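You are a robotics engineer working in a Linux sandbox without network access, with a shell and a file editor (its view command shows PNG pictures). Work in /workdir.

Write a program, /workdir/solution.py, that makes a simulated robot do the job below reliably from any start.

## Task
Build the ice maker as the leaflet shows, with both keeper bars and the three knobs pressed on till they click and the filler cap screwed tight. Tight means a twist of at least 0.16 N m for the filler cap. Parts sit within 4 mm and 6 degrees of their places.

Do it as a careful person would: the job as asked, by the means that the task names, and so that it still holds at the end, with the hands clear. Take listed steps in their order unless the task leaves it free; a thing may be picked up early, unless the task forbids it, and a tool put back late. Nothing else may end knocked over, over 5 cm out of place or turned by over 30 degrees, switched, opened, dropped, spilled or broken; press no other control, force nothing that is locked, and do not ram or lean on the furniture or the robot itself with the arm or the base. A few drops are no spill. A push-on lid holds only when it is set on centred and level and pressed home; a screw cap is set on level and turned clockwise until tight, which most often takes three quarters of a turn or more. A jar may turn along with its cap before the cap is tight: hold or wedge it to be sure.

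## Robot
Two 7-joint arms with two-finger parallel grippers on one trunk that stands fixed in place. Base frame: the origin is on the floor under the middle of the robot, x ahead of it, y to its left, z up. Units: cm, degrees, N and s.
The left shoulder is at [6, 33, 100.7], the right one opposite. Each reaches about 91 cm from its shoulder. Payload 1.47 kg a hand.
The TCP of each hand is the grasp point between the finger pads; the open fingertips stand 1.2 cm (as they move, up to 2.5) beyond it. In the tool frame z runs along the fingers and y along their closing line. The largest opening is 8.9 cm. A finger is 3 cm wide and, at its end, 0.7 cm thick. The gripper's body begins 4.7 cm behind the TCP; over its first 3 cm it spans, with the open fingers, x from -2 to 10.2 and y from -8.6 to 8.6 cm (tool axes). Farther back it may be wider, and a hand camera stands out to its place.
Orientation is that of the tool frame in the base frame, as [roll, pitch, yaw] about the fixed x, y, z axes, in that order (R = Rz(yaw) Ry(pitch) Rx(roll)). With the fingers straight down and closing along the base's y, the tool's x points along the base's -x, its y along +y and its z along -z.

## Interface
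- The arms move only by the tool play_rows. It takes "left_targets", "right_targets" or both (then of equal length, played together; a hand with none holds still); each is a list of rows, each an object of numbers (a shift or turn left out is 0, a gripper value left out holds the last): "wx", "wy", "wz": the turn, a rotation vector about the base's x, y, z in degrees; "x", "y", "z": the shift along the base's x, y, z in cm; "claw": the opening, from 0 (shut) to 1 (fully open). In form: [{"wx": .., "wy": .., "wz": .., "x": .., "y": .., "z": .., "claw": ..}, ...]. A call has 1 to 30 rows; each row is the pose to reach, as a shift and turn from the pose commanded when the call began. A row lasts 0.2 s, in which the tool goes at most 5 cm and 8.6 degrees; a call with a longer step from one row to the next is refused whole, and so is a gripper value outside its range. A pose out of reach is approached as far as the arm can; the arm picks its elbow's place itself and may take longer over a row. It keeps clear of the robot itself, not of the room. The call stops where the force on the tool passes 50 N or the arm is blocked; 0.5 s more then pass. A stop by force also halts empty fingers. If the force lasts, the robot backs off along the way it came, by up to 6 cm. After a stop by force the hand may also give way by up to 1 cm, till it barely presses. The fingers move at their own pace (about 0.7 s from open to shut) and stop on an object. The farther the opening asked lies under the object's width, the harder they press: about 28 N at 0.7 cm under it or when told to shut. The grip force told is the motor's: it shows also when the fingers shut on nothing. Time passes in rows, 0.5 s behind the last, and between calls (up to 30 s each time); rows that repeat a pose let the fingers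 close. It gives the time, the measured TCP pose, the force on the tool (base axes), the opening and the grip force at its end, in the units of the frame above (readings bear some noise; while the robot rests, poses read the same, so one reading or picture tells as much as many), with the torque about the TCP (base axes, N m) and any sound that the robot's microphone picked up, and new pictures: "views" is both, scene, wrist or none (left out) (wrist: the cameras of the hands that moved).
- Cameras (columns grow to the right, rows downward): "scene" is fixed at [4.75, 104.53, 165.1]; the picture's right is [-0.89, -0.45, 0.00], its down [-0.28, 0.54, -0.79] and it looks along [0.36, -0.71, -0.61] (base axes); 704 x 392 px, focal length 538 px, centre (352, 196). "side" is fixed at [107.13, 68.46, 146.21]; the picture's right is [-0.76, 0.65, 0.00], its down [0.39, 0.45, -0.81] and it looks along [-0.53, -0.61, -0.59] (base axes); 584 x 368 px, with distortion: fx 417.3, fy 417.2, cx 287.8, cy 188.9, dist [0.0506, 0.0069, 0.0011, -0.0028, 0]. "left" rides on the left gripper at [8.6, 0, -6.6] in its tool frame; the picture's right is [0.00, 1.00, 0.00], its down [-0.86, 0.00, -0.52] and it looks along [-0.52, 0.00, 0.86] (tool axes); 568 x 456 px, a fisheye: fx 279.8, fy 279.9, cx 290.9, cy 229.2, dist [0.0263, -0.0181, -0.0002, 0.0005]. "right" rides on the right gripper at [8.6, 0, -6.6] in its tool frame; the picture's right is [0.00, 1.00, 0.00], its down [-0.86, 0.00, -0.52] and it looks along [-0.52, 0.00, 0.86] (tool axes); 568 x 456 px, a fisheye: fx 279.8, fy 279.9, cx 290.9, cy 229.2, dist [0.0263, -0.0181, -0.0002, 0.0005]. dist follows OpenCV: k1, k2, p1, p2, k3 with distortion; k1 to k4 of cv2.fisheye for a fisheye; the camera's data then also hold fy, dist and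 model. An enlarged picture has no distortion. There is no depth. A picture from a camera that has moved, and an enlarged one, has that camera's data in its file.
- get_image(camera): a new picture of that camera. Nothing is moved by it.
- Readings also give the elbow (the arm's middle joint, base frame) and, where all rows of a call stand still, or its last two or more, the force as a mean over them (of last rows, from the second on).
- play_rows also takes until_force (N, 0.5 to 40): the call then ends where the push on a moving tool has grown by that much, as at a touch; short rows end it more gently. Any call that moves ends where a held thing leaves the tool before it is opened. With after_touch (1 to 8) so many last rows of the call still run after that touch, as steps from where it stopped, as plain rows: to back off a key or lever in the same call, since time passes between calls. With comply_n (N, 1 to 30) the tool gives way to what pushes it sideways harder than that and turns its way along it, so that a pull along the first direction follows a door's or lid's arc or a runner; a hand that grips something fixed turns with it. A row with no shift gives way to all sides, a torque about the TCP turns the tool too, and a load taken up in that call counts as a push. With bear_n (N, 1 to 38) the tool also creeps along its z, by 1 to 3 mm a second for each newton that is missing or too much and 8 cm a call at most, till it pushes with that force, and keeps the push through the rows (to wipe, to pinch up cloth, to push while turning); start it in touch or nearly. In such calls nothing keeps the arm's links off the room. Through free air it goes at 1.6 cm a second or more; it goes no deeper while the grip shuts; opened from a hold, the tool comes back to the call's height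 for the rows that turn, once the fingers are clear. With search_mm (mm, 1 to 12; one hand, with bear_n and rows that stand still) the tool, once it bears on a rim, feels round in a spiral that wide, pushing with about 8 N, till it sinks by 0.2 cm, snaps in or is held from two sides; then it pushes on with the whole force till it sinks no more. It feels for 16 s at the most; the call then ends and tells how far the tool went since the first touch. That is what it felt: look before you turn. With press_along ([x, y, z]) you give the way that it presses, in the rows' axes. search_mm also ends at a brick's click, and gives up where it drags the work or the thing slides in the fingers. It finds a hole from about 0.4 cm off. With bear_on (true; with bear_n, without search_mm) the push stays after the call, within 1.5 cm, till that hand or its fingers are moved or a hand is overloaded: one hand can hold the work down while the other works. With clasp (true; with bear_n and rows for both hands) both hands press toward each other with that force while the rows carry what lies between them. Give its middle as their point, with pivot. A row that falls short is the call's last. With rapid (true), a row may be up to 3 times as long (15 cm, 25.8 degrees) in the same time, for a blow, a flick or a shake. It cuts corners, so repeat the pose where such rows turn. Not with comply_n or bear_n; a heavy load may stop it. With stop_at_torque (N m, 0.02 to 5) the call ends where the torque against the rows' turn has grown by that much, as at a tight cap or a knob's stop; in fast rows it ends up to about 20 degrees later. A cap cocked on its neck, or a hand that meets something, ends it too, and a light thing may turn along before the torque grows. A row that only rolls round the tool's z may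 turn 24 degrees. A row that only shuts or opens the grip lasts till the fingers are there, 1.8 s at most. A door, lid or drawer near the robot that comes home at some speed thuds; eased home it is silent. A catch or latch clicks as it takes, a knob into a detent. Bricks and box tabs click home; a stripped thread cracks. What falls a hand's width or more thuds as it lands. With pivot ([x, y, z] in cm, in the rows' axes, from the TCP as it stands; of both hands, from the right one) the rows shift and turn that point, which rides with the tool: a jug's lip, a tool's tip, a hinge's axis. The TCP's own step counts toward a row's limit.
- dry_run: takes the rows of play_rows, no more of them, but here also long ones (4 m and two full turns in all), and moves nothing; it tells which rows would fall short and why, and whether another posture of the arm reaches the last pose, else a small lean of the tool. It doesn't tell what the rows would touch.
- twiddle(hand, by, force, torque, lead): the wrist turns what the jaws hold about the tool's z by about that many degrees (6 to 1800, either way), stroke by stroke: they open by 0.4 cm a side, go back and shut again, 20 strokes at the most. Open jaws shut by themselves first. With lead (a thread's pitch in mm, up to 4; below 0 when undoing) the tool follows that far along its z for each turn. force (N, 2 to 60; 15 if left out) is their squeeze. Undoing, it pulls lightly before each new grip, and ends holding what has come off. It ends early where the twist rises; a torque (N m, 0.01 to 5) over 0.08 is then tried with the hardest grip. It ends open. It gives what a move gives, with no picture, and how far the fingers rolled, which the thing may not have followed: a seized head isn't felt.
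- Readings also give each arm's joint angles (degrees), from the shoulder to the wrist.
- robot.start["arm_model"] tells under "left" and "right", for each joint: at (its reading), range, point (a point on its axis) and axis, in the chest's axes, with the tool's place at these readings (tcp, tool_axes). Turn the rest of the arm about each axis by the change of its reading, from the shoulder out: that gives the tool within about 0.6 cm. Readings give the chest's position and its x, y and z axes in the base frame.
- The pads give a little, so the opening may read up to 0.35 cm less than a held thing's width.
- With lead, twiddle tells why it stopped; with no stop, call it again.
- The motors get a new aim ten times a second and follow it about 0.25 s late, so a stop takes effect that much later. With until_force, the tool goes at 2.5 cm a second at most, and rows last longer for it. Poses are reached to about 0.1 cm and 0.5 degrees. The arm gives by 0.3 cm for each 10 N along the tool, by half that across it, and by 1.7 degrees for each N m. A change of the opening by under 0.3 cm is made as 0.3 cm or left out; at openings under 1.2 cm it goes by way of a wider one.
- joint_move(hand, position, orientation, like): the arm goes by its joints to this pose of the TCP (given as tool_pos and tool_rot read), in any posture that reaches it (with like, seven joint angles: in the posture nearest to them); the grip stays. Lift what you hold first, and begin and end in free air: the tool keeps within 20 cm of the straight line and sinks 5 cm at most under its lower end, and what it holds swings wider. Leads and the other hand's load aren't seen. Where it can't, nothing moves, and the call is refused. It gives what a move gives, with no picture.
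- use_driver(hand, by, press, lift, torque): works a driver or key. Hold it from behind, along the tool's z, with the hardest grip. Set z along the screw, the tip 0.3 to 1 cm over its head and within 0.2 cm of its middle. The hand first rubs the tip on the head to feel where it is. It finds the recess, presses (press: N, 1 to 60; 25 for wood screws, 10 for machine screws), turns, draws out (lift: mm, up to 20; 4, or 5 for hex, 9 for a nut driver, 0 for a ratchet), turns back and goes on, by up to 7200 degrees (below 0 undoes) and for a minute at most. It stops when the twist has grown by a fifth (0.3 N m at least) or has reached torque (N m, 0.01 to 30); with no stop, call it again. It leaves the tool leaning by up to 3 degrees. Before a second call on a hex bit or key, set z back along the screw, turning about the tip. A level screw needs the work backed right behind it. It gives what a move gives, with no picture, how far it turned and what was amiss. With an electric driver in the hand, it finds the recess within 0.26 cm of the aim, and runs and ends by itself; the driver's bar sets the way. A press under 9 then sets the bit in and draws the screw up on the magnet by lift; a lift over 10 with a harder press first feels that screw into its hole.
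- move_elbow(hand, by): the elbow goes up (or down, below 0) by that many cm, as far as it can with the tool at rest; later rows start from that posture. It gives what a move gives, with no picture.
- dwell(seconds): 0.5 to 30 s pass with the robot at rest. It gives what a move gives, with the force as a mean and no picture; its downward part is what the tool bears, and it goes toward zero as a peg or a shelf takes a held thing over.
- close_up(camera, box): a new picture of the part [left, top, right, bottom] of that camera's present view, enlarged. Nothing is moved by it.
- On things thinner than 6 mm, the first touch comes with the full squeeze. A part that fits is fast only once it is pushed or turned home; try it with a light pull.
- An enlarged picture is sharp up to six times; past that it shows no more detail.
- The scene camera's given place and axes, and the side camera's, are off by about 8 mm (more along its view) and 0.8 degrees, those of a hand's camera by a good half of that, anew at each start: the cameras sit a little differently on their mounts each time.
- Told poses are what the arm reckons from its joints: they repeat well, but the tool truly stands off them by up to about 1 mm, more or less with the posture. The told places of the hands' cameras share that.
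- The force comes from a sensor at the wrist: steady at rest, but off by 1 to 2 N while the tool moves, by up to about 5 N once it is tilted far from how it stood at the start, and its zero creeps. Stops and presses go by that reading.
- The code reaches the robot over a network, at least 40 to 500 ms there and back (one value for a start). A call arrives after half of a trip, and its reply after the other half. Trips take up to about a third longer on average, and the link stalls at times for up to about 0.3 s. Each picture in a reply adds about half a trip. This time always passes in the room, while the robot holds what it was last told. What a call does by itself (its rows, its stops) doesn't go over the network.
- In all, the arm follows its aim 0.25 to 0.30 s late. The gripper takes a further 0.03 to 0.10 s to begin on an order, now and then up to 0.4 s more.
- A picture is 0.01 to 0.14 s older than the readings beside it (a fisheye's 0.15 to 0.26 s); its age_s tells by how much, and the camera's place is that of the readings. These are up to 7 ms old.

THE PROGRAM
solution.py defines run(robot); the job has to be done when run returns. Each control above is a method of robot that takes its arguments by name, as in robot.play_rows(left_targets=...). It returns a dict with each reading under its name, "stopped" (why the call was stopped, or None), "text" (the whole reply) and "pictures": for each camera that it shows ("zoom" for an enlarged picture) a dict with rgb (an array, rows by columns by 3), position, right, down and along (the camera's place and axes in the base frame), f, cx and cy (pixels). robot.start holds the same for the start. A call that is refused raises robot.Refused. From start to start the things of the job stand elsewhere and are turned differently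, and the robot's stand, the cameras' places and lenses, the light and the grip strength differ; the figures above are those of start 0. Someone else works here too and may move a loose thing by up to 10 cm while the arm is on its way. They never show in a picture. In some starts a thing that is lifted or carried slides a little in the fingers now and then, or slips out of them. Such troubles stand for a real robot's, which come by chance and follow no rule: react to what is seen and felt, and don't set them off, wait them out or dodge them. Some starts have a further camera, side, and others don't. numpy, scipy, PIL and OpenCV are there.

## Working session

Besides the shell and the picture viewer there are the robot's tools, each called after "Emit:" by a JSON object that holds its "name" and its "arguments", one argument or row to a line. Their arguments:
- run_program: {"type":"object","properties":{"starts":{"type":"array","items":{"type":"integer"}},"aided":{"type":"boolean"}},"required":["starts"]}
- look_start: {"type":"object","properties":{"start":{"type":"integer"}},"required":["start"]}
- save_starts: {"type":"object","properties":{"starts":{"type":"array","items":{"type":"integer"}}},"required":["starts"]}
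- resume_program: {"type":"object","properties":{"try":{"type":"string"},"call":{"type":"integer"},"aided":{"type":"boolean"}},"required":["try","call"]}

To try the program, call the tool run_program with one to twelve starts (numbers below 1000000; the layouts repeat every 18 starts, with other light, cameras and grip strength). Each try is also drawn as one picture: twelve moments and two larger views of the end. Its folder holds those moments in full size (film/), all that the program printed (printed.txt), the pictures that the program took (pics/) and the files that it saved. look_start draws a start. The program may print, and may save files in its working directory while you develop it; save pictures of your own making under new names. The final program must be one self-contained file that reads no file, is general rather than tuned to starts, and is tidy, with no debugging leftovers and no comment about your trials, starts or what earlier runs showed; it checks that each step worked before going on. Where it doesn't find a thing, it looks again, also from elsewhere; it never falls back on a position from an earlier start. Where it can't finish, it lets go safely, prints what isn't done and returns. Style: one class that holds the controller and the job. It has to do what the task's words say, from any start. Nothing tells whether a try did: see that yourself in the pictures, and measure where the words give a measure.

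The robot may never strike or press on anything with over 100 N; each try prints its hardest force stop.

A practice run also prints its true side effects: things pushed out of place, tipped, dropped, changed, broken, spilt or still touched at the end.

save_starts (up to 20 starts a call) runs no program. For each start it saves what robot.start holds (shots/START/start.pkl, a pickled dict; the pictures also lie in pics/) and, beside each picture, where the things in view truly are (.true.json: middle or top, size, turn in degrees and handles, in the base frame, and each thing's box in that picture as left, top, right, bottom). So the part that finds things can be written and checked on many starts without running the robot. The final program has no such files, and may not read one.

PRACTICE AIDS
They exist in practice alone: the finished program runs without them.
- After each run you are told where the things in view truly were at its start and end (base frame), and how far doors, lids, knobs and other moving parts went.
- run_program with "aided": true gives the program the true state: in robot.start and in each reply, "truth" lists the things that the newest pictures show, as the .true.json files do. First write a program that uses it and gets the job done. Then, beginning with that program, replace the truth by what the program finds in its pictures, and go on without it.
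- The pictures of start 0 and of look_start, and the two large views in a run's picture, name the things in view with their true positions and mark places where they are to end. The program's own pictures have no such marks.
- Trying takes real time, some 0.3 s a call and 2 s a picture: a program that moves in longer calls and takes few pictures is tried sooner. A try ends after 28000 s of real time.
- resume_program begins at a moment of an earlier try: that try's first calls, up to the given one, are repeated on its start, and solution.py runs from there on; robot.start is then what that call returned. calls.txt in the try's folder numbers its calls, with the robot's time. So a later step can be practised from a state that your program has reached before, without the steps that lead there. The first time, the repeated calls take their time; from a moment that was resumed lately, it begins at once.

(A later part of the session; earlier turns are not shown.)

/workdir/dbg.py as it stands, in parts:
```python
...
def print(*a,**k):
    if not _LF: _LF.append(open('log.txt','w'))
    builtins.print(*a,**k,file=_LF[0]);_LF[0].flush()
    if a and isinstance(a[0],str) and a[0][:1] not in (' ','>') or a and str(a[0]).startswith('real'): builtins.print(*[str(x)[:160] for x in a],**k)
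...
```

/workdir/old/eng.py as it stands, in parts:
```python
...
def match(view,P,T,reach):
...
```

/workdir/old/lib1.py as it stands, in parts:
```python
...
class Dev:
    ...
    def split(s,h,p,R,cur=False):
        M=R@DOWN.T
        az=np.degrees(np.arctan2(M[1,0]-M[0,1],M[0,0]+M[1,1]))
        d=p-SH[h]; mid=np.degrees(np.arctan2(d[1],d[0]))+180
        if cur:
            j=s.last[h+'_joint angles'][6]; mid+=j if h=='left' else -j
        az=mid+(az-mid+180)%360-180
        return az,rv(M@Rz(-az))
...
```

```bash
cd /workdir && cat dbg.py
```

```text
# ======================= DEV ONLY =======================
import pickle, time, functools
LOG=[];PICS=[];CNT=[0]
import builtins
_LF=[]
def print(*a,**k):
    if not _LF: _LF.append(open('log.txt','w'))
    builtins.print(*a,**k,file=_LF[0]);_LF[0].flush()
    if a and isinstance(a[0],str) and a[0][:1] not in (' ','>') or a and str(a[0]).startswith('real'): builtins.print(*[str(x)[:160] for x in a],**k)
NAMES={id(p.shape):p.name for p in (FRAME,DRAWER,TRAY,BAR,KNOB,COVER,STRAINER,CAP)}
NAMES.update({id(p.shape):p.name+n for p,n in zip(FALLEN,'Up Down 73 141 Side Over SideA SideB Side'.split())})
def _r(a,n=2): return np.round(np.array(a,float),n).tolist()
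def _overlay(view,items):
    im=view.image.clip(0,255).astype(np.uint8).copy()
    for sh,m,others in items:
        i=visible_edges(view,sh,m,others)
        if not len(i): continue
        P,T=outline(sh.edges[i],m,view.camera[:3,3]);sl=max(1.1,.04/pixel_size(view,m));n,d,w=nearest_edges(view,P,T,round(2*sl))
        for p,dd,ww in zip(project(view,P),d,w): cv2.circle(im,(int(p[0]*16),int(p[1]*16)),10,(0,255,0) if abs(dd)<sl and ww>.08 else (255,0,0),-1,cv2.LINE_8,4)
    return im[...,::-1]
_fit=fit
def fit(view,shape,guess,spread,others=(),axes=None):
    f=_fit(view,shape,guess,spread,others,axes);name=NAMES.get(id(shape),'asm')
    if f:
        if not hasattr(view,'best'): view.best={}
        k=(name,tuple((f.pose[:2,3]//4).tolist())) if view.wide else name
        if k not in view.best or f.score>view.best[k][0].score: view.best[k]=(f,shape,others)
        if not view.wide and not QUIET[0]: _pf(name,f,guess,view)
    elif not view.wide and not QUIET[0]: print('    fit',name,'None')
    return f
QUIET=[0]
def _pf(name,f,guess,view):
    print('    fit#%d %s at %s %s moved %s %s a%.2f n%d t%.2f k%s s%.2f'%(view.n,name,_r(f.pose[:3,3]),_r(turn_of(f.pose),1),_r(f.pose[:3,3]-guess[:3,3]),_r(turn_of(f.pose@inv(guess)),1),f.agreement,f.count,f.tint,None if f.key is None else round(f.key,2),f.score))
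_mv=make_view
def make_view(picture,tool,mount,opening):
    while len(PICS)>6: _flush(PICS.pop(0))
    v=_mv(picture,tool,mount,opening);CNT[0]+=1;v.n=CNT[0];v.wide=False;v.pic=picture;v.mount=mount;PICS.append(v);return v
def _flush(v):
    cv2.imwrite('f%03d.jpg'%v.n,_overlay(v,[(sh,f.pose,o) for f,sh,o in getattr(v,'best',{}).values() if not v.wide or f.agreement>.5]),[1,92])
    LOG.append(dict(n=v.n,pic=dict(v.pic,rgb=cv2.imencode('.png',v.pic['rgb'])[1]),tool=v.tool,mount=v.mount,opening=v.opening,truth=v.truth,hand=v.hand,frame=v.frame,held=v.held,built=v.built,left_at=v.left_at,wide=v.wide,best={k:f.pose for k,(f,_,_) in getattr(v,'best',{}).items()}))
class Proxy:
    def __init__(s,robot): s.r=robot;s.start=robot.start;s.Refused=robot.Refused;s.truth=None;s.n=0
    def __getattr__(s,name):
        def call(**kw):
            s.n+=1
            drop=name=='play_rows' and DROP[0] is not None
            if drop:
                key=[k for k in kw if k.endswith('targets')][0];rows=kw[key];k=2+int(DROP[0]*(len(rows)-2));rows=rows[:k+2];rows[min(k,len(rows)-1)]=dict(rows[min(k,len(rows)-1)],claw=DROP[1]);kw[key]=rows;DROP[0]=None
            try: r=getattr(s.r,name)(**kw)
            except s.Refused as e:
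                print('  REFUSED',name,str(e)[:300]);raise
            if drop:
                print('  DROP at row',k,r['text'].count('thud'));r=s.r.play_rows(**{key:[{'claw':0}]});r['stopped']='the held thing left the tool (emulated)'
            if name=='close_up': s.truth=r.get('truth');return r
            h=kw.get('hand') or ('right' if 'right_targets' in kw else 'left')
            extra=[l[:150] for l in r['text'].split('\n') if not l.startswith(('left_','right_','chest','t:')) and 'joints allow' not in l and 'stops so far' not in l]
            opt={k:v for k,v in kw.items() if k in('until_force','bear_n','search_mm','stop_at_torque')}
            print('   c%d %s %s %s %s F%s T%s w%.2f q%s e%s t%.0f %s %s'%(s.n,name[:5],h[0],_r(r[h+'_tool_pos']),_r(r[h+'_tool_rot'],1),_r(r[h+'_contact_force'],1),r[h+'_torque'],r[h+'_gripper_width'],[int(a) for a in r[h+'_joint angles']],[int(a) for a in r[h+'_elbow'][1:]],r['t'],opt or '',extra or '') if True else '')
            return r
        return call
J=IceMakerJob
def wrap(name,after=None,quiet=False):
    f=getattr(J,name)
    @functools.wraps(f)
    def g(self,*a,**k):
        if not quiet: print('>',name,*[x.name if hasattr(x,'name') else _r(x[:3,3],1)+[round(yaw_of(x))] if isinstance(x,np.ndarray) and x.shape==(4,4) else '' for x in a])
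        r=f(self,*a,**k)
        if after: after(self,r,*a)
        return r
    setattr(J,name,g)
for n in 'lift_frame_to bring aim examine find_frame put_back check_seat push_drawer_home recover screw_cap tip_over'.split(): wrap(n)
def _ov(self,v,*a): v.wide=True
wrap('overview',_ov,True)
def _lk(self,v,*a):
    v.left_at=self.left_at
    v.truth=self.robot.truth;v.hand=a[0];v.frame=self.frame;v.held=self.held and (self.held.part.name,self.held.pose.copy());v.built=[(p.name,s) for p,s in self.built]
    if v.truth and TRUTH: print('    truth#%d'%v.n,[(t['name'].split()[-1],t['centre'],t['yaw'],t['tilt']) for t in v.truth if 'centre' in t and norm(vec(*t['centre'])-np.mean(a[1],axis=0))<7 and 'board' not in t['name']])
wrap('look',_lk,True)
wrap('spot',lambda s,r,v,p,*c: print('  spot#%d'%v.n,[(NAMES[id(t.part.shape)],_r(t.pose[:3,3],1),round(yaw_of(t.pose)),round(float(t.score),2)) for t in r]),True)
wrap('calibrate',lambda s,r,h,a: print('  CAL',h,_r((inv(CAMERA_MOUNT)@s.mounts[h])[:3,3],3),_r(turn_of(inv(CAMERA_MOUNT)@s.mounts[h]),3),'frame',_r(s.frame[:3,3],3),round(yaw_of(s.frame),2)))
def _sv(s,r): print('  edge',s.edge,'wood',s.wood,'frame',_r(s.frame[:3,3]),yaw_of(s.frame));cv2.imwrite('map.png',(s.bare*160+s.seen*80).astype(np.uint8).T[::-1,::-1])
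wrap('survey',_sv)
wrap('plan_pick',lambda s,r,p,*a: r and r[0] is not p and print('  HEMMED',p.name,_r((inv(s.frame)@r[1])[:3,3],1),'heading %.0f lean %.0f'%(heading_of(inv(s.frame)@r[1]@r[2]),angle_between(r[2][:3,2],-Z))),True)
wrap('make_room',lambda s,r,p,*a: r and print('  MADE ROOM',_r(s.frame[:3,3]),round(yaw_of(s.frame),1)),True)
wrap('faces_right',lambda s,r,v: print('  faces_right',r),True)
wrap('lower',lambda s,r,*a: print('  LOWER rest %.2f'%r,'rel',_r((inv(s.frame)@s.held_pose())[:3,3])),True)
wrap('press_home',lambda s,r,*a: print('  PRESS',r),True)
wrap('measure_held',lambda s,r,v: print('  HELD',_r(s.held.pose[:3,3]),_r(turn_of(s.held.pose),1)),True)
_me=J.measure
def _measure(self,view,part,guess):
    QUIET[0]=1;r=_me(self,view,part,guess);QUIET[0]=0;name=NAMES[id(part.shape)]
    if not view.wide:
        if r: _pf(name,r,guess,view)
        elif name in getattr(view,'best',{}) and self.left_at is None: print('    REJECTED',end='');_pf(name,view.best[name][0],guess,view)
    return r
J.measure=_measure
_ls=least_squares
def least_squares(*a,**k):
    r=_ls(*a,**k);print('  cal cost %.1f'%r.cost);return r
TRUTH=True
DROP=[None,0];TUMBLE=False;KNOB_OFF=0
P_DROP={};P_AIM={};LATE=.55;P_HEM={'keeper bar':.6,'tray':.2,'knob':.25}
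_carry=J.carry
def carry(self,*a):
    import zlib
    if not hasattr(self,'rng'): self.rng=np.random.default_rng(zlib.crc32(self.robot.start['pictures']['scene']['rgb'].tobytes()));self.drops={};self.tumbled=set()
    p=self.held.part;k=(p.name,len(self.built));up=p is UPRIGHT[p.name]
    if TUMBLE and up and not p.is_long and k not in self.tumbled:
        self.tumbled.add(k);place=self.vacant[self.rng.integers(len(self.vacant))]
        az=np.degrees(np.arctan2(place[1]+33,place[0]-6))
        g=downward(place+7*Z,180+az+self.rng.uniform(-30,30),70)@self.held.pose
        _carry(self,g);self.move_held(shifted(g,(place[2]+3.5-g[2,3])*Z));self.set_opening('right',p.width+2);self.move('right',shifted(self.tool('right'),5*Z));self.set_opening('right',0);print('  TUMBLED')
        raise RuntimeError('tumbled')
    if up and k not in self.tumbled and (self.tumbled.add(k) or self.rng.random()<P_HEM.get(p.name,0)):
        u=self.rng.uniform
        if p is BAR: rel=pose((u(-2,2),u(-14,-10.6),10),Z*u(-5,5))
        elif p is TRAY: rel=pose((u(14,15.5),u(-6,2),9),Z*u(-6,6))
        else: rel=pose([(u(12.6,13.5),u(-5,5),11),(u(-8,8),u(9,10),11)][self.rng.integers(2)],Z*u(-10,10))
        _carry(self,self.frame@rel);print('  DROP hemmed',_r((inv(self.frame)@self.held_pose())[:3,3]))
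        self.set_opening(p.hand,p.width+2);self.move(p.hand,shifted(self.tool(p.hand),2*Z));self.set_opening(p.hand,0);self.held.pose=self.held.pose@pose(-2*Z)
        raise RuntimeError('it slipped out (emulated)')
    if p is not FRAME and up and self.drops.get(k,0)<(2 if p.is_long else 1) and self.rng.random()<P_DROP.get(p.name,0):
        self.drops[k]=self.drops.get(k,0)+1;DROP[:]=self.rng.uniform(LATE,1),min(1,(p.width+2)/FULL_OPENING)
    return _carry(self,*a)
J.carry=carry
_aim=J.aim;AIMED=set()
def aim(self,seat):
    p=self.held.part;k=(p.name,len(self.built));drop=k not in AIMED and p is not DRAWER and self.rng.random()<P_AIM.get(p.name,0);AIMED.add(k)
    if drop and self.rng.random()<.3: self.move_held(between(self.held_pose(),self.aim_pose(seat),self.rng.random()))
    else:
        _aim(self,seat)
        if drop: self.move_held(between(self.held_pose(),self.frame@seat@(pose(-1.8*Y) if p is KNOB else pose(2.2*Z)),self.rng.random()))
    if drop:
        print('  DROP at aim',_r((inv(self.frame)@self.held_pose())[:3,3]));self.set_opening(p.hand,p.width+2);self.move(p.hand,shifted(self.tool(p.hand),4*Z));self.set_opening(p.hand,0);self.held.pose=self.held.pose@pose(-4*Z)
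        raise RuntimeError('it slipped out (emulated)')
    if p is KNOB and KNOB_OFF:
        o=self.rng.normal(size=3)*KNOB_OFF*vec(1,0,1);print('  KNOB_OFF',_r(o));self.held.pose=self.held.pose@pose(o)
J.aim=aim
_grasp=J.grasp;FLIPPED=set()
def grasp(self,part,lying,grip):
    if TUMBLE and (part is FALLEN[2] or part is FALLEN[4]) and part.name not in FLIPPED:
        FLIPPED.add(part.name);print('  FLIPPING')
        part,lying,grip=self.plan_grip(part,lying@pose(turn=Z*180),None)
    return _grasp(self,part,lying,grip)
J.grasp=grasp
def run(robot):
    t=time.time();job=J(Proxy(robot))
    try: job.run()
    finally:
        for v in PICS: _flush(v)
        pickle.dump(LOG,open('views.pkl','wb'))
        print('real %.0f s, cpu %.0f s, pictures %d, calls %d, %d MB'%(time.time()-t,time.process_time(),CNT[0],job.robot.n,__import__('resource').getrusage(0).ru_maxrss//1024))
```

```bash
cd /workdir && sed -n 286,364p p3_job.py; cat ed.py; cat tf.py; cat mock.py | head -80
```

```text
            self.command("play_rows", **{f"{hand}_targets": rows}, **options)
            if self.state["stopped"]:
                return True
        return False

    def go(self, hand, *goals, **options):
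        """A move that must arrive."""
        if self.move(hand, *goals, **options):
            raise RuntimeError(self.state["stopped"])
        if not is_near(self.tool(hand), goals[-1], 2, 5):
            raise RuntimeError("the arm fell short")

    def settle(self, hand, goal):
        for _ in range(3):
            if not is_near(self.tool(hand), goal, 0.04, 0.25):
                self.go(hand, goal)

    def nudge(self, **shifts):
        """Shifts the aims of the named hands, however far a load holds the hands off them."""
        n = int(max(map(norm, shifts.values())) / 0.3) + 1
        shares = np.minimum(np.arange(1, n + 3) / n, 1)
        self.command("play_rows", **{
            f"{hand}_targets": [dict(zip("xyz", (share * shift).tolist())) for share in shares]
            for hand, shift in shifts.items()})

    def set_opening(self, hand, opening):
        self.command("play_rows", **{f"{hand}_targets": [{"claw": opening / FULL_OPENING}]})

    def fly(self, hand, goal, opening=None):
        """Takes the empty hand to a pose: straight if near, else through the free air above."""
        if not is_near(self.tool(hand), goal, 8, 30):
            ceiling = self.table + 24
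            if self.tool(hand)[2, 3] < ceiling - 1:
                start = self.tool(hand)
                self.move(hand, shifted(start, Z * min(6, ceiling - start[2, 3])),
                          self.within_reach(hand, raised_to(start, ceiling))[0], pace=4, rest=0)
            high, angles = self.within_reach(hand, raised_to(goal, ceiling))
            orientation = Rotation.from_matrix(high[:3, :3]).as_euler("xyz", True)
            try:
                self.command("joint_move", hand=hand, position=high[:3, 3].tolist(),
                             orientation=orientation.tolist(), like=angles.tolist())
            except self.robot.Refused:
                self.move(hand, *self.route(hand, high, pose())[1:])
            if self.state["stopped"]:
                raise RuntimeError(self.state["stopped"])
        self.go(hand, goal, pace=4, opening=opening)

    def approach(self, part, tool):
        """Takes the hand, opened for a part, to a pose or as near above it as the frame allows."""
        if part is not FRAME:
            tool = self.cleared(tool, hand_outline(part.opening, part.opening), Z, 0.5)
        self.fly(part.hand, tool, part.opening)

    def park(self, hand):
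        if gap(self.tool(hand), ARMS[hand].park)[0] > 2:
            self.fly(hand, ARMS[hand].park)

    # ------------------------------------------------------------------------ looking

    def look(self, hand, points, margin):
        """An enlarged picture from the hand's camera that takes in these points and a margin."""
        lens = self.robot.start["pictures"][hand]
        tool = self.tool(hand)
        rays = carried(inv(tool @ self.mounts[hand]), points)
        depths = np.maximum(rays[:, 2:], 3)
        low = np.maximum(((rays[:, :2] - margin) / depths).min(0), (-1.3, -1.3))
        high = np.minimum(((rays[:, :2] + margin) / depths).max(0), (1.3, 0.7))
        low, high = np.minimum(low, high - 0.35), np.maximum(high, low + 0.35)
        flat = np.dstack(np.meshgrid(*np.linspace(low, high, 5).T))
        off_axis = norm(flat, axis=2, keepdims=True) + 1e-9
        pixels = (lens["cx"], lens["cy"]) + lens["f"] * flat * np.arctan(off_axis) / off_axis
        corners = vec(pixels[:, 0, 0].max(), pixels[0, :, 1].max(),
                      pixels[:, -1, 0].min(), pixels[-1, :, 1].min())
        corners = corners.clip(0, lens["rgb"].shape[1::-1] * 2)
        reply = self.robot.close_up(camera=hand, box=corners.astype(int).tolist())
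        return make_view(reply["pictures"]["zoom"], tool, self.mounts[hand], self.opening(hand))

    def overview(self, hand, x, y, height=44):
        """A wide picture from above a place on the table."""
class Ed:
    def __init__(s,p): s.p=p; s.s=open(p).read()
    def rep(s,a,b,n=1):
        assert s.s.count(a)==n,(s.s.count(a),a)
        s.s=s.s.replace(a,b)
    def span(s,a,b,new):
        i=s.s.index(a); j=s.s.index(b,i); s.s=s.s[:i]+new+s.s[j:]
    def save(s): open(s.p,'w').write(s.s)
import sys,pickle,glob,time,cv2,numpy as np
from clean import *
def load(run):
    return {v['n']:v for v in pickle.load(open(glob.glob(f'runs/{run}*')[0]+'/views.pkl','rb'))}
def job_for(v):
    j=IceMakerJob.__new__(IceMakerJob);j.table=74.0;j.frame=v['frame'];j.built=[(UPRIGHT[n],s) for n,s in v['built']];j.loose=[];j.upset=True;j.left_at=v['left_at']
    return j,make_view(dict(v['pic'],rgb=cv2.imdecode(v['pic']['rgb'],1)),v['tool'],v['mount'],v['opening'])
if __name__=='__main__':
    V=load(sys.argv[1])
    for n in map(int,sys.argv[2:]):
        j,view=job_for(V[n]);t=[t for t in V[n]['truth'] if t['name'].endswith('frame')][0];print(n,t['centre'],t['yaw'])
        last=j.frame;asm=j.assembly();full=joined([FRAME.shape]+[placed(p.shape,s) for p,s in j.built if p is not DRAWER])
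        for name,m in (('asm',asm),('full',full)):
            t0=time.time();c=scan(view,m,pose(Z*74),last[:2,3],25,yaw_of(last)+np.arange(-87,90,3),6)
            for g in c+[pose((*t['centre'][:2],74),Z*t['yaw'])]:
                f=fit(view,asm,g,(.5,.5,.04,.1,.1,2));print('  ',name,np.round(g[:2,3],1),round(yaw_of(g)),f and (np.round(f.pose[:2,3],1),round(f.agreement,2),f.count))
# kinematic mock of the whole job on random layouts: mock.py from to [-v]
import sys,pickle,io,contextlib,time,numpy as np,clean
from clean import *
ST=pickle.load(open('shots/12/start.pkl','rb'))
VERB='-v' in sys.argv
def layout(seed):
    r=np.random.default_rng(seed);edge=r.uniform(28,44.5);bx=edge+20;by=r.choice([-18,-23,-28]);W=[]
    odd=lambda y,p=.12:r.uniform(-180,180) if r.random()<p else y+r.normal()*2
    flip=lambda y,p=.2:y+180*(r.random()<p)+r.normal()*3
    add=lambda p,x,y,z,yaw:W.append(Record(part=p,pose=pose((x,y,z),Z*yaw),built=False))
    ty=r.uniform(30,42);tx=edge+21.5
    while True:
        f=pose((edge+r.uniform(18,28),r.uniform(2,17),74),Z*r.uniform(-180,180));ys=carried(f,FOOTPRINT)[:,1]
        if ys.max()<ty-13 and ys.min()>by+15.5: break
        ty+=.05;by-=.02
    W.append(Record(part=FRAME,pose=f,built=False))
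    add(DRAWER,tx-9.5+r.normal()*1.5,ty+r.uniform(-2,8),74.8,r.choice([-90,-90,90,180])+r.normal()*9)
    add(COVER,tx+9.5,ty+r.normal()*2,74.8,r.choice([-90,-90,90,0])+r.normal()*6)
    while clearance(carried(inv(W[2].pose),extent(DRAWER,W[1].pose)*(1,1,0)+75.5*Z),COVER.shape.solids)<1: W[2].pose[0,3]+=.3;W[1].pose[0,3]-=.3
    for k in (-1,0,1): add(TRAY,bx+8.1,by+8.8*k,74.8,flip(-90))
    add(BAR,bx-3.4,by,74.8,flip(-90));add(BAR,bx-7.6,by+r.choice([0,0,6,-6]),74.8,flip(-90))
    for k in (11.8,6.2,.6): add(KNOB,bx-13.8,by+k,76.19,odd(-90))
    add(STRAINER,bx-13.5,by-5,74.8,0);add(CAP,bx-13.5,by-11.4,74.8,0)
    return Record(things=W,edge=edge,boards=[(bx,by,17.2,14.5),(tx,ty,18.5,12.5)],rng=r)
class Robot:
    class Refused(Exception): pass
    def __init__(s,w):
        s.w=w;s.start=dict(ST);s.k=IceMakerJob.__new__(IceMakerJob);s.k.robot=s;s.k.state=ST;s.notes=[];s.job=None;s.n=0
        s.q={h:vec(*ST[h+'_joint angles']) for h in ARMS};s.o={h:8.9 for h in ARMS};s.hold={h:None for h in ARMS};s.turned=0;s.ctx=''
        s.start.update(s.reply())
    def T(s,h): return s.k.chain(h,s.q[h])[2]
    def reply(s,stopped=None,text=''):
        d={'stopped':stopped,'text':text,'chest position':ST['chest position']}
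        for h in ARMS:
            t=s.T(h);d.update({h+'_tool_pos':t[:3,3].tolist(),h+'_tool_rot':Rotation.from_matrix(t[:3,:3]).as_euler('xyz',True).tolist(),h+'_gripper_width':s.o[h],h+'_joint angles':s.q[h].tolist(),h+'_contact_force':[0,0,0],h+'_torque':[0,0,.3*(s.turned>320 and s.o[h]<5)]})
        return d
    def note(s,t):
        t=s.ctx+': '+t
        if not any(n[:len(s.ctx)+14]==t[:len(s.ctx)+14] for n in s.notes): s.notes.append(t)
        if VERB: print('   NOTE',t,file=sys.stderr)
    def ik(s,h,goal):
        lo,hi=np.transpose(ST['arm_model'][h]['range']);lo=lo+1.;hi=hi-1.;lo[3]=20;q=s.q[h].copy();start=s.T(h);d,a=gap(start,goal);n=int(max(d/2,a/6))+1
        for k in list(range(1,n+1))+[n]*6:
            g=between(start,goal,k/n);p,ax,t=s.k.chain(h,q);e=np.r_[(g-t)[:3,3]/100,np.radians(turn_of(g@inv(t)))]
            if k==n and norm(e)<1e-4: break
            Jm=np.r_[np.cross(ax,t[:3,3]-p).T/100,ax.T]
            for _ in range(3):
                dq=np.degrees(Jm.T@np.linalg.solve(Jm@Jm.T+1e-5*np.eye(6),e));bad=(q+dq<lo)|(q+dq>hi)
                if not bad.any(): break
                Jm[:,bad]=0
            q=np.clip(q+dq*min(1,20/(abs(dq).max()+1e-9)),lo,hi)
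        s.q[h]=q
    def follow(s,h):
        if s.hold[h]:
            th,rel=s.hold[h];new=s.T(h)@rel
            if th.part is FRAME:
                for o in s.w.things:
                    if o.built: o.pose=new@inv(th.pose)@o.pose
            th.pose=new
    def collide(s,h):
        t=s.T(h);held=s.hold[h] and s.hold[h][0];pts=carried(t,hand_outline(s.o[h],s.o[h]))
        if pts[:,2].min()<74: s.note('hand under table')
        mine=extent(held.part,held.pose)[::2] if held else None
        for o in s.w.things:
            if o is held or (o.built and held and held.part is FRAME) or norm((o.pose-t)[:2,3])>32: continue
            sol=o.part.shape.solids+([box(-9.9,9.9,-6.5,6.5,0,4.3)] if o.part is DRAWER and not o.built and s.ctx!='push' else [])
            if s.ctx not in('grasp','press','push','cap','letgo') and clearance(carried(inv(o.pose),pts),sol)<-.15: s.note('%s hand hits %s'%(h,o.part.name))
            if held and s.ctx.startswith('carry') and clearance(carried(inv(o.pose),mine),sol)<-.1 and not s.ctx.endswith('!'): s.note('%s hits %s'%(held.part.name,o.part.name))
        a,b=[s.k.chain(x,s.q[x])[0] for x in ARMS];A,B=[np.concatenate([np.linspace(c[3],c[5],5),np.linspace(c[5],s.T(x)[:3,3],4)[:-1]]) for c,x in ((a,'left'),(b,'right'))]
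        d=norm(A[:,None]-B,axis=2).min()
        if d<13: s.note('arms near %.0f'%d)
    def claw(s,h,w):
        t=s.T(h)
        if w>1 or s.o[h]<.1 and w>0:
            if s.hold[h] and w>s.o[h]:
                th=s.hold[h][0];s.hold[h]=None;f=s.w.things[0].pose
                if th.part is FRAME: 
                    new=levelled(th.pose,74)
                    for o in s.w.things:
                        if o.built: o.pose=new@inv(th.pose)@o.pose
```

```bash
cd /workdir && grep -h "CAL right" runs/02[0-7]_*/log.txt | sed 's/.*frame//' | awk '{print $1,$2}' | tr -d '[],' | sort -k2 -n | awk '{printf "(%d,%d) ",$1,$2}'; echo; python - <<'E'
import re,glob,numpy as np
from scipy.spatial.transform import Rotation as R
for h,sy in (('l',33),('r',-33)):
    rows=[]
    for f in glob.glob('runs/02[456]_*/log.txt'):
        for l in open(f):
            m=re.match(r'\s+c\d+ \w+ %s (\[.*?\]) (\[.*?\])'%h,l)
            if m:
                p=np.array(eval(m[1]));r=R.from_euler('xyz',eval(m[2]),True).as_matrix();w=p-24.7*r[:,2]
                rows.append((p[1],w[1],np.hypot(w[0]-6,w[1]-sy),p[0],w[2]))
    a=np.array(rows);print(h,len(a));print(np.round(np.percentile(a,[0,.1,1,5,95,99,99.9,100],axis=0),1).T)
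E
```

```text
(57,0) (57,0) (57,0) (42,3) (52,3) (41,4) (57,4) (41,4) (56,4) (46,4) (52,4) (57,4) (57,4) (52,4) (41,4) (47,5) (47,5) (56,5) (41,5) (56,5) (57,5) (42,5) (47,5) (58,5) (47,5) (42,5) (42,6) (42,6) (42,6) (57,6) (53,8) (52,9) (56,9) (52,9) (56,9) (52,9) (42,9) (48,9) (52,10) (64,10) (43,10) (42,10) (41,10) (46,10) (55,10) (52,10) (42,11) (42,11) (42,12) (42,12) (51,15) (51,16) 
l 2766
[[-11.7  -8.9  -5.6   1.7  42.   44.2  47.9  48.7]
 [-11.7  -8.9  -5.6   1.7  42.   44.2  47.9  48.1]
 [ 20.8  22.   28.1  31.9  65.2  69.9  71.2  71.3]
 [ 29.4  30.5  32.5  37.3  67.1  71.5  75.2  76.2]
 [ 97.3  97.3  97.5 103.  128.7 132.1 132.2 132.2]]
r 5354
[[-40.5 -40.2 -34.3 -31.5  12.4  16.8  22.4  22.4]
 [-40.9 -39.3 -34.5 -31.6  12.4  17.   22.   22.2]
 [ 14.9  16.9  23.2  31.6  66.3  68.2  69.4  70.8]
 [ 20.8  25.9  32.8  35.9  64.3  72.8  75.8  79.7]
 [ 91.   91.5  94.7 102.3 124.  128.7 132.1 132.2]]
```

```bash
cd /workdir && ls runs | grep 027; grep -n "MADE ROOM\|find_frame\|fit#.* asm\|DROP\|^[a-z]" runs/027_start124/log.txt | cut -c1-170 | sed -n 1,90p
```

```text
027_start111
027_start114
027_start118
027_start119
027_start120
027_start121
027_start122
027_start123
027_start124
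027_start125
144:    fit#16 asm at [55.06, 7.87, 73.87] [-0.1, 0.1, -90.5] moved [-0.01, -0.08, -0.06] [0.0, 0.1, 0.1] a0.84 n978 t1.00 kNone s1.11
162:    fit#17 asm at [55.57, 7.88, 73.91] [0.1, 0.0, -90.8] moved [0.51, 0.02, -0.02] [0.1, -0.1, -0.4] a0.88 n963 t1.00 kNone s1.17
222:    fit#23 asm at [42.78, 6.04, 74.0] [0.1, -0.0, -0.7] moved [0.06, 0.05, 0.04] [0.1, -0.0, 0.1] a0.97 n963 t1.00 kNone s1.25
258:    fit#26 asm at [42.73, 5.96, 73.98] [0.1, -0.0, -0.8] moved [-0.06, -0.08, 0.02] [0.1, -0.0, -0.0] a0.91 n452 t1.00 kNone s1.19
269:    fit#27 asm at [42.75, 6.02, 73.99] [0.2, -0.1, -0.7] moved [0.02, 0.06, 0.03] [0.2, -0.1, 0.0] a0.91 n455 t1.00 kNone s1.17
291:    fit#29 asm at [42.74, 5.96, 73.98] [0.1, -0.1, -0.8] moved [-0.01, -0.06, 0.02] [0.1, -0.1, -0.0] a0.92 n520 t1.00 kNone s1.19
302:    fit#30 asm at [42.74, 5.97, 73.97] [0.0, -0.0, -0.8] moved [-0.0, 0.01, 0.01] [0.0, -0.0, -0.0] a0.84 n469 t1.00 kNone s1.12
316:  DROP hemmed [14.7, -0.62, 13.99]
320:tray: it slipped out (emulated)
323:> find_frame 
342:tray: the fingers met something
346:> find_frame 
365:tray: the fingers met something
369:> find_frame 
398:> find_frame 
402:  MADE ROOM [43.8, 12.87, 73.96] -1.4
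459:    fit#54 asm at [44.22, 12.87, 73.98] [0.2, -0.0, -6.2] moved [0.41, -0.01, 0.02] [0.2, -0.0, -4.8] a0.60 n375 t1.00 kNone s0.84
460:tray: the frame is not where it was
471:    fit#55 asm at [44.05, 12.95, 74.07] [-0.2, -0.1, -4.6] moved [0.25, 0.07, 0.11] [-0.2, -0.1, -3.3] a0.40 n390 t1.00 kNone s0.62
472:tray: the frame is not where it was
480:> find_frame 
510:tray: the grip missed
514:> find_frame 
544:tray: the grip missed
548:> find_frame 
586:    fit#74 asm at [41.14, 13.17, 73.99] [0.0, -0.0, -6.3] moved [-0.16, -0.05, 0.03] [0.0, -0.0, -0.2] a0.93 n413 t1.00 kNone s1.20
598:    fit#75 asm at [40.4, 13.38, 73.98] [0.0, 0.0, -1.4] moved [-0.75, 0.21, 0.02] [0.0, 0.0, 4.9] a0.64 n365 t1.00 kNone s0.88
601:tray: it does not sit in its place
604:> find_frame 
621:tray: the fingers met something
625:> find_frame 
642:tray: the fingers met something
651:real 3514 s, cpu 745 s, pictures 81, calls 414, 239 MB
```

```bash
cd /workdir && sed -n 369,480p runs/027_start124/log.txt | cut -c1-230 | grep -v "^   c[0-9]* play_ . .*F\[-\?0\.[0-9], -\?0\.[0-9], -\?[01]\.[0-9]\]"
```

```text
> find_frame 
   c222 joint r [36.26, 6.04, 97.98] [-179.9, -19.8, -0.3] F[-0.3, -0.2, -0.7] T[0.04, -0.06, 0.01] w3.96 q[-31, -33, 79, 122, 22, 52, 38] e[-20, 125] t473  
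    truth#38 [('frame', [41.7, 6.1, 80.0], -1.0, 0), ('drawer', [41.8, 5.2, 76.7], -2.0, 0)]
> bring tray [-6.6, 0.0, 6.6, 0]
   c226 joint r [51.63, 5.1, 97.96] [179.9, -20.0, 0.1] F[-0.4, 0.0, -0.6] T[-0.01, -0.09, 0.0] w8.88 q[-73, -36, 103, 102, 29, 53, 23] e[-13, 123] t480  
    truth#39 [('tray', [57.3, 4.1, 75.7], -4.0, 90)]
  spot#39 [('tray', [57.2, 2.6, 73.9], 175, 0.96), ('traySideA', [48.7, 3.4, 84.2], 95, 0.88)]
> examine tray [57.2, 2.6, 73.9, 175] [35.1, 6.1, 86.5, -1]
   c230 joint r [57.47, 5.43, 97.93] [179.8, 1.9, -94.7] F[-0.3, -0.1, -0.1] T[0.01, -0.05, -0.01] w8.88 q[-112, -47, 122, 64, 40, 85, 112] e[-12, 118] t515  
    truth#40 [('tray', [57.3, 4.1, 75.7], -4.0, 90)]
    fit#40 tray at [57.24, 2.64, 73.96] [-0.0, -0.0, 175.4] moved [0.01, 0.08, 0.05] [-1.9, 0.1, 0.1] a0.61 n402 t0.83 k0.65 s0.91
   c234 joint r [42.01, -29.97, 103.99] [180.0, -0.1, -0.1] F[0.1, 0.2, -0.3] T[-0.03, 0.02, -0.01] w2.48 q[-72, -50, 53, 124, 38, 91, -31] e[-12, 121] t524  
   c236 joint l [31.32, 6.16, 97.97] [180.0, 0.0, -91.4] F[-0.5, 0.0, 0.0] T[0.01, -0.05, 0.0] w4.48 q[78, -22, -28, 134, -11, 66, -34] e[40, 129] t527  
   c243 joint l [41.97, 42.07, 104.03] [180.0, -0.2, 0.2] F[-0.1, -0.6, 0.3] T[0.09, -0.01, -0.01] w2.48 q[20, -24, -28, 125, -11, 76, -3] e[38, 129] t541  
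> find_frame 
   c245 joint r [37.93, 12.94, 98.01] [180.0, -19.9, 0.0] F[0.1, -0.6, -0.4] T[0.06, -0.03, 0.02] w2.48 q[-51, -35, 98, 106, 23, 56, 41] e[-16, 124] t544  
    truth#41 [('frame', [43.8, 13.0, 80.0], -1.0, 0), ('drawer', [43.9, 12.2, 76.7], -2.0, 0)]
  MADE ROOM [43.8, 12.87, 73.96] -1.4
   c249 joint r [51.62, 5.07, 98.0] [-180.0, -19.7, 0.1] F[-0.3, -0.4, -0.6] T[0.05, -0.08, 0.01] w8.84 q[-73, -36, 103, 102, 29, 53, 23] e[-13, 123] t550  
    truth#42 [('tray', [57.3, 4.1, 75.7], -4.0, 90)]
  spot#42 [('tray', [57.2, 2.5, 74.0], 175, 1.07), ('traySideA', [52.6, 12.3, 86.1], -96, 1.06)]
> examine tray [57.2, 2.6, 74.0, 175] [37.2, 13.0, 86.5, -1]
   c253 joint r [57.47, 5.68, 97.96] [179.8, 0.0, -94.6] F[-0.1, 0.1, -0.1] T[-0.02, -0.02, -0.01] w8.84 q[-113, -48, 123, 61, 39, 87, 113] e[-12, 117] t585  
    truth#43 [('tray', [57.3, 4.1, 75.7], -4.0, 90)]
    truth#44 [('tray', [57.3, 4.1, 75.7], -4.0, 90)]
   c259 joint r [51.39, 2.62, 98.0] [-180.0, -19.9, 0.0] F[-0.3, -0.3, -0.6] T[0.03, -0.07, 0.0] w2.44 q[-69, -37, 97, 106, 32, 53, 18] e[-13, 123] t595  
    truth#45 [('tray', [57.3, 4.1, 75.7], -4.0, 90)]
  spot#45 [('tray', [47.6, 12.8, 80.2], -8, 1.13), ('tray', [57.6, 7.6, 74.0], -5, 1.06)]
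> examine tray [47.6, 12.8, 80.2, -8] [37.2, 13.0, 86.5, -1]
   c263 joint r [47.82, 9.51, 97.96] [-172.8, -2.6, 82.2] F[-0.1, -0.2, 0.1] T[0.03, -0.01, -0.01] w8.84 q[-97, -41, 118, 75, 41, 88, -60] e[-12, 121] t630  
    truth#46 [('frame', [41.2, 13.3, 80.0], -6.0, 0), ('tray', [47.7, 11.5, 82.3], -6.0, 90), ('tray', [41.1, 12.2, 82.3], -6.0, 90)]
    truth#47 [('frame', [41.2, 13.3, 80.0], -6.0, 0), ('tray', [47.7, 11.5, 82.3], -6.0, 90), ('tray', [41.1, 12.2, 82.3], -6.0, 90)]
> examine tray [43.8, 6.3, 83.6, -91] [37.2, 13.0, 86.5, -1]
   c269 joint r [45.14, 3.26, 97.96] [-141.1, -0.2, 89.3] F[1.2, 0.4, 0.9] T[-0.06, 0.06, 0.03] w2.52 q[-125, -51, 131, 51, 50, 125, -67] e[-14, 116] t637  
   c270 play_ r [45.14, 3.29, 92.25] [-141.0, -0.2, 89.2] F[1.0, 0.2, 0.8] T[-0.02, 0.04, 0.01] w4.12 q[-121, -53, 129, 60, 50, 118, -71] e[-13, 115] t638  
    truth#48 [('tray', [41.1, 12.2, 82.3], -6.0, 90)]
   c272 play_ r [40.48, 3.3, 97.96] [-141.0, 0.2, 88.7] F[1.1, 0.5, 1.1] T[-0.05, 0.02, 0.04] w4.12 q[-112, -43, 125, 70, 47, 119, -69] e[-13, 119] t640  
    truth#49 [('tray', [41.1, 12.2, 82.3], -6.0, 90)]
   c274 joint r [49.7, 4.03, 100.81] [179.9, -20.2, 0.3] F[-0.5, -0.8, -0.9] T[0.09, -0.13, 0.02] w4.12 q[-65, -35, 95, 104, 28, 56, 23] e[-15, 124] t644  
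    truth#50 [('tray', [57.3, 4.1, 75.7], -4.0, 90)]
  spot#50 [('tray', [41.2, 13.4, 80.5], -6, 1.25), ('tray', [47.9, 12.7, 80.4], -6, 1.23)]
> examine tray [47.9, 12.7, 80.4, -6] [37.2, 13.0, 86.5, -1]
   c277 joint r [47.43, 9.71, 97.99] [178.4, -0.6, 83.8] F[-0.3, -0.1, -0.3] T[0.02, -0.05, -0.01] w8.88 q[-88, -39, 114, 82, 35, 78, -58] e[-12, 121] t678  
    truth#51 [('frame', [41.2, 13.3, 80.0], -6.0, 0), ('tray', [47.7, 11.5, 82.3], -6.0, 90), ('tray', [41.1, 12.2, 82.3], -6.0, 90)]
    truth#52 [('frame', [41.2, 13.3, 80.0], -6.0, 0), ('tray', [47.7, 11.5, 82.3], -6.0, 90), ('tray', [41.1, 12.2, 82.3], -6.0, 90)]
> examine tray [41.2, 13.4, 80.5, -6] [37.2, 13.0, 86.5, -1]
    truth#53 [('frame', [41.2, 13.3, 80.0], -6.0, 0), ('drawer', [41.2, 12.4, 76.7], -6.0, 0), ('tray', [47.7, 11.5, 82.3], -6.0, 90), ('tray', [41.1, 12.2, 82.3], -6.0, 90)]
    fit#53 tray at [41.31, 13.26, 80.55] [0.0, 0.1, -6.2] moved [0.09, -0.1, 0.07] [0.0, 0.1, -0.1] a0.91 n319 t1.00 k1.0 s1.28
> aim [-6.6, 0.0, 6.6, 0]
    truth#54 [('frame', [41.2, 13.3, 80.0], -6.0, 0), ('tray', [37.2, 12.0, 88.3], -1.0, 90)]
    fit#54 tray at [37.25, 13.05, 86.47] [0.4, 0.5, -1.6] moved [0.01, -0.02, -0.03] [0.2, 0.4, -0.2] a0.92 n241 t1.00 kNone s1.17
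    fit#54 tray at [37.25, 13.05, 86.46] [0.4, 0.5, -1.6] moved [0.01, -0.02, -0.04] [0.2, 0.4, -0.1] a0.92 n241 t1.00 kNone s1.17
    fit#54 tray at [37.25, 13.05, 86.46] [0.4, 0.5, -1.6] moved [0.01, -0.02, -0.04] [0.2, 0.4, -0.1] a0.92 n241 t1.00 kNone s1.17
  HELD [-0.04, -0.02, 4.87] [-127.1, -127.3, -0.4]
    fit#54 asm at [44.22, 12.87, 73.98] [0.2, -0.0, -6.2] moved [0.41, -0.01, 0.02] [0.2, -0.0, -4.8] a0.60 n375 t1.00 kNone s0.84
tray: the frame is not where it was
> recover 
> bring tray [-6.6, 0.0, 6.6, 0]
> aim [-6.6, 0.0, 6.6, 0]
    truth#55 [('frame', [41.2, 13.3, 80.0], -6.0, 0), ('tray', [37.1, 12.0, 88.4], -1.0, 90)]
    fit#55 tray at [37.16, 12.99, 86.51] [0.0, -0.2, -1.0] moved [0.0, -0.0, -0.0] [-0.0, -0.0, 0.0] a0.91 n241 t1.00 kNone s1.17
    fit#55 tray at [37.16, 12.99, 86.51] [0.0, -0.2, -1.0] moved [0.0, -0.0, -0.0] [-0.0, -0.0, 0.0] a0.90 n241 t1.00 kNone s1.17
    fit#55 tray at [37.16, 12.99, 86.51] [0.0, -0.2, -1.0] moved [0.0, -0.0, -0.0] [-0.0, -0.0, 0.0] a0.90 n241 t1.00 kNone s1.17
  HELD [-0.04, -0.01, 4.87] [-127.2, -127.3, -0.4]
    fit#55 asm at [44.05, 12.95, 74.07] [-0.2, -0.1, -4.6] moved [0.25, 0.07, 0.11] [-0.2, -0.1, -3.3] a0.40 n390 t1.00 kNone s0.62
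tray: the frame is not where it was
> recover 
> put_back
> find_frame 
```

```bash
cd /workdir && python - <<'E'
import re,glob,collections,numpy as np
D=collections.defaultdict(list)
for f in sorted(glob.glob('runs/02[0-7]_*/log.txt')):
    L=open(f).read().split('\n')
    for i,l in enumerate(L):
        if l.startswith('  HELD'):
            ms=[re.match(r'\s+fit#\d+ (.*?) at .* a([\d.]+) n(\d+)',x) for x in L[i-3:i]]
            ms=[m for m in ms if m]
            if ms: D[ms[-1][1]].append((max(float(m[2]) for m in ms),f[5:17]))
for k,v in D.items():
    v.sort();print(k,len(v),v[:7],'p10',v[len(v)//10][0])
E
cat st.py | head -40
```

```text
drawer 52 [(0.63, '027_start123'), (0.67, '027_start120'), (0.68, '023_start88/'), (0.69, '027_start124'), (0.7, '023_start93/'), (0.71, '020_start38/'), (0.71, '022_start70/')] p10 0.71
tray 170 [(0.51, '027_start111'), (0.56, '027_start124'), (0.58, '027_start122'), (0.58, '027_start122'), (0.59, '027_start122'), (0.6, '027_start122'), (0.61, '027_start122')] p10 0.79
keeper bar 92 [(0.85, '020_start43/'), (0.85, '021_start55/'), (0.87, '021_start56/'), (0.89, '021_start55/'), (0.89, '021_start55/'), (0.89, '025_start105'), (0.89, '027_start120')] p10 0.9
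knob 138 [(0.69, '023_start90/'), (0.77, '020_start43/'), (0.82, '025_start105'), (0.82, '025_start105'), (0.83, '020_start36/'), (0.83, '020_start38/'), (0.83, '020_start42/')] p10 0.85
cover 36 [(0.71, '021_start57/'), (0.76, '023_start88/'), (0.8, '026_start118'), (0.81, '024_start70/'), (0.82, '022_start71/'), (0.84, '022_start73/'), (0.84, '023_start88/')] p10 0.81
strainer 40 [(0.71, '026_start105'), (0.77, '022_start76/'), (0.78, '026_start110'), (0.79, '025_start101'), (0.79, '026_start117'), (0.8, '020_start39/'), (0.8, '026_start113')] p10 0.79
filler cap 32 [(0.81, '022_start67/'), (0.84, '026_start115'), (0.85, '026_start116'), (0.87, '022_start61/'), (0.87, '023_start96/'), (0.88, '022_start71/'), (0.88, '022_start73/')] p10 0.87
import glob,re,ast,collections,numpy as np
from clean import *
P={'frame':FRAME,'drawer':DRAWER,'tray':TRAY,'keeper bar':BAR,'knob':KNOB,'cover':COVER,'strainer':STRAINER,'filler cap':CAP}
P.update({p.name+n:p for p,n in zip(FALLEN,'Up Down 73 141 Side Over SideA SideB Side'.split())})
S=collections.defaultdict(list);Q=collections.defaultdict(list);C=[]
for f in sorted(glob.glob('runs/02[1-7]*/log.txt')):
    ex=False;T={};trouble=False
    for l in open(f):
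        if l[0] not in ' >': trouble=True
        if l.startswith('>'): ex=l.startswith('> examine')
        m=re.match(r'    truth#(\d+) (.*)',l)
        if m: T[m[1]]=ast.literal_eval(m[2])
        m=re.match(r'   c\d+ \w+ (l|r) .* q(\[[^]]*\])',l)
        if m and not trouble: Q[m[1]].append(ast.literal_eval(m[2])[3])
        m=re.match(r'  cal cost (.*)',l)
        if m: C.append(float(m[1]))
        m=re.match(r'    fit#(\d+) (.*) at (\[.*?\]) (\[.*?\]) moved.* a(\S+) n(\d+) t(\S+) k(\S+) s(\S+)',l)
        if m and ex and m[2] in P and m[2]!='frame':
            p=P[m[2]];M=pose(ast.literal_eval(m[3]),ast.literal_eval(m[4]));e=extent(p,M);mid=(e.min(0)+e.max(0))/2
            s=float(m[9]);k=None if m[8]=='None' else float(m[8])
            if s<=.9 or (k is not None and k<=.4): continue
            ok=any(t[0]==p.name.split()[-1] and norm(vec(*t[1])-mid)<1.3 for t in T.get(m[1],[]))
            S[(m[2],'high' if e[:,2].min()>76.2 else 'low',ok)].append((float(m[5]),s))
for k in sorted(S):
    a=np.array(S[k]);print(k,len(a),'agree',np.percentile(a[:,0],[0,10,50,90,100]).round(2),'score',np.percentile(a[:,1],[0,10,50,90,100]).round(2))
for h in Q: print(h,np.percentile(Q[h],[50,99,99.9,100]))
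print(np.sort(C[1::2])[-12:],len(C)//2)
```

```bash
cd /workdir && python - <<'E'
import re,glob,collections,numpy as np
v=[]
for f in sorted(glob.glob('runs/02[0-7]_*/log.txt')):
    L=open(f).read().split('\n')
    for i,l in enumerate(L):
        if l.startswith('  HELD'):
            ms=[re.match(r'\s+fit#\d+ (.*?) at .* a([\d.]+) n(\d+)',x) for x in L[i-3:i]]
            ms=[m for m in ms if m]
            if ms and ms[-1][1]=='tray': v.append((max(float(m[2]) for m in ms),f[5:17].replace('_start',':'),i))
v.sort();print(v[:26])
E
python st.py
```

```text
[(0.51, '027:111', 397), (0.56, '027:124', 584), (0.58, '027:122', 703), (0.58, '027:122', 710), (0.59, '027:122', 685), (0.6, '027:122', 803), (0.61, '027:122', 717), (0.74, '027:120', 401), (0.76, '020:39/', 295), (0.76, '020:39/', 326), (0.76, '020:39/', 358), (0.76, '020:43/', 278), (0.76, '027:120', 394), (0.76, '027:120', 566), (0.79, '020:43/', 246), (0.79, '022:67/', 207), (0.79, '023:93/', 224), (0.79, '027:123', 270), (0.8, '020:43/', 214), (0.8, '026:112', 266), (0.8, '026:112', 299), (0.8, '026:115', 214), (0.8, '027:120', 263), (0.81, '020:38/', 273), (0.82, '020:38/', 241), (0.82, '022:67/', 273)]
('cover', 'high', False) 7 agree [0.64 0.65 0.66 0.72 0.74] score [0.91 0.92 0.93 0.99 1.01]
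('cover', 'low', True) 34 agree [0.95 0.96 0.98 1.   1.  ] score [1.3  1.31 1.33 1.36 1.37]
('drawer', 'low', True) 47 agree [0.7  0.76 0.83 0.88 0.96] score [1.07 1.13 1.19 1.25 1.29]
('filler cap', 'high', False) 2 agree [0.68 0.69 0.73 0.77 0.78] score [0.93 0.93 0.94 0.94 0.94]
('filler cap', 'high', True) 2 agree [0.99 0.99 0.99 0.99 0.99] score [1.16 1.17 1.19 1.22 1.23]
('filler cap', 'low', False) 1 agree [0.81 0.81 0.81 0.81 0.81] score [1.01 1.01 1.01 1.01 1.01]
('filler cap', 'low', True) 60 agree [0.86 0.92 0.96 0.99 1.  ] score [1.05 1.09 1.18 1.24 1.33]
('filler capOver', 'low', False) 2 agree [0.72 0.73 0.77 0.82 0.83] score [0.91 0.91 0.93 0.95 0.95]
('filler capOver', 'low', True) 32 agree [0.8  0.86 0.97 1.   1.  ] score [0.91 0.96 1.13 1.22 1.32]
('filler capSide', 'high', False) 26 agree [0.75 0.78 0.84 0.89 0.95] score [0.91 0.92 0.95 0.98 1.  ]
('filler capSide', 'low', False) 5 agree [0.73 0.79 0.87 0.92 0.92] score [0.92 0.92 0.97 1.01 1.02]
('filler capSide', 'low', True) 22 agree [0.73 0.76 0.96 0.98 0.99] score [0.91 0.94 1.14 1.26 1.27]
('keeper bar', 'high', False) 3 agree [0.64 0.69 0.91 0.93 0.94] score [0.95 0.96 0.99 1.05 1.07]
('keeper bar', 'high', True) 5 agree [0.96 0.97 0.99 1.   1.  ] score [1.3  1.32 1.34 1.35 1.35]
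('keeper bar', 'low', False) 2 agree [0.61 0.61 0.62 0.64 0.64] score [0.92 0.92 0.92 0.93 0.93]
('keeper bar', 'low', True) 96 agree [0.93 0.99 1.   1.   1.  ] score [1.25 1.35 1.36 1.36 1.36]
('keeper barSide', 'high', False) 25 agree [0.64 0.78 0.82 0.92 1.  ] score [0.91 0.98 1.13 1.24 1.26]
('keeper barSide', 'low', False) 21 agree [0.66 0.71 0.78 0.93 0.95] score [0.95 1.03 1.1  1.25 1.28]
('keeper barSide', 'low', True) 11 agree [0.88 0.95 0.98 0.99 0.99] score [1.23 1.23 1.24 1.32 1.34]
('knob', 'high', False) 24 agree [0.7  0.78 0.83 0.95 1.  ] score [0.95 0.97 1.06 1.09 1.13]
('knob', 'low', False) 14 agree [0.76 0.8  0.86 1.   1.  ] score [0.97 0.98 1.08 1.17 1.19]
('knob', 'low', True) 271 agree [0.71 0.82 0.96 1.   1.  ] score [0.91 1.07 1.22 1.29 1.36]
('knobDown', 'high', False) 4 agree [0.78 0.78 0.8  0.84 0.85] score [0.94 0.96 1.   1.04 1.05]
('knobDown', 'low', False) 4 agree [0.76 0.77 0.79 0.81 0.82] score [0.91 0.91 0.94 0.98 0.98]
('knobDown', 'low', True) 88 agree [0.68 0.73 0.81 0.98 1.  ] score [0.91 0.93 1.01 1.17 1.19]
('knobUp', 'high', False) 9 agree [0.7  0.73 0.79 0.9  0.96] score [0.94 0.96 1.   1.06 1.12]
('knobUp', 'low', False) 7 agree [0.69 0.73 0.8  0.9  0.91] score [0.92 0.94 0.99 1.02 1.03]
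('knobUp', 'low', True) 108 agree [0.66 0.75 0.9  0.98 1.  ] score [0.91 0.96 1.14 1.27 1.35]
('strainer', 'high', True) 9 agree [0.74 0.86 0.91 0.98 0.99] score [1.06 1.16 1.19 1.29 1.3 ]
('strainer', 'low', False) 2 agree [0.68 0.68 0.7  0.72 0.72] score [0.92 0.92 0.94 0.95 0.95]
('strainer', 'low', True) 57 agree [0.71 0.87 0.89 0.93 0.96] score [1.03 1.16 1.21 1.25 1.28]
('strainer141', 'high', True) 6 agree [0.61 0.65 0.72 0.76 0.76] score [0.93 0.94 0.96 1.   1.  ]
('strainer141', 'low', True) 24 agree [0.71 0.74 0.79 0.85 0.87] score [0.98 0.99 1.02 1.07 1.15]
('strainer73', 'high', True) 9 agree [0.76 0.77 0.84 0.93 0.95] score [0.99 1.03 1.09 1.25 1.26]
('strainer73', 'low', False) 1 agree [0.61 0.61 0.61 0.61 0.61] score [0.93 0.93 0.93 0.93 0.93]
('strainer73', 'low', True) 28 agree [0.6  0.81 0.86 0.9  0.91] score [0.92 1.05 1.12 1.21 1.22]
('tray', 'high', False) 2 agree [0.75 0.77 0.84 0.9  0.92] score [0.93 0.94 1.   1.06 1.07]
('tray', 'high', True) 15 agree [0.68 0.82 0.9  0.93 0.95] score [0.99 1.08 1.28 1.3  1.33]
('tray', 'low', False) 3 agree [0.64 0.64 0.66 0.68 0.69] score [0.94 0.94 0.95 0.97 0.98]
('tray', 'low', True) 163 agree [0.61 0.87 0.93 0.96 0.98] score [0.91 1.23 1.29 1.32 1.35]
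('traySideA', 'high', False) 3 agree [0.62 0.62 0.63 0.69 0.7 ] score [0.93 0.93 0.94 0.96 0.97]
('traySideA', 'high', True) 2 agree [0.61 0.61 0.61 0.61 0.61] score [0.92 0.92 0.92 0.93 0.93]
('traySideA', 'low', True) 1 agree [0.55 0.55 0.55 0.55 0.55] score [0.92 0.92 0.92 0.92 0.92]
('traySideB', 'high', False) 4 agree [0.67 0.69 0.8  0.9  0.91] score [0.93 0.96 1.04 1.09 1.11]
('traySideB', 'high', True) 2 agree [0.63 0.64 0.68 0.73 0.74] score [1.   1.01 1.04 1.06 1.07]
('traySideB', 'low', True) 1 agree [0.6 0.6 0.6 0.6 0.6] score [0.96 0.96 0.96 0.96 0.96]
r [ 97. 151. 165. 176.]
l [116. 160. 166. 166.]
[ 5.9  6.   6.8  7.2  7.2  7.8  7.8  8.7 10.  15.2 18.6 25.1] 106
```

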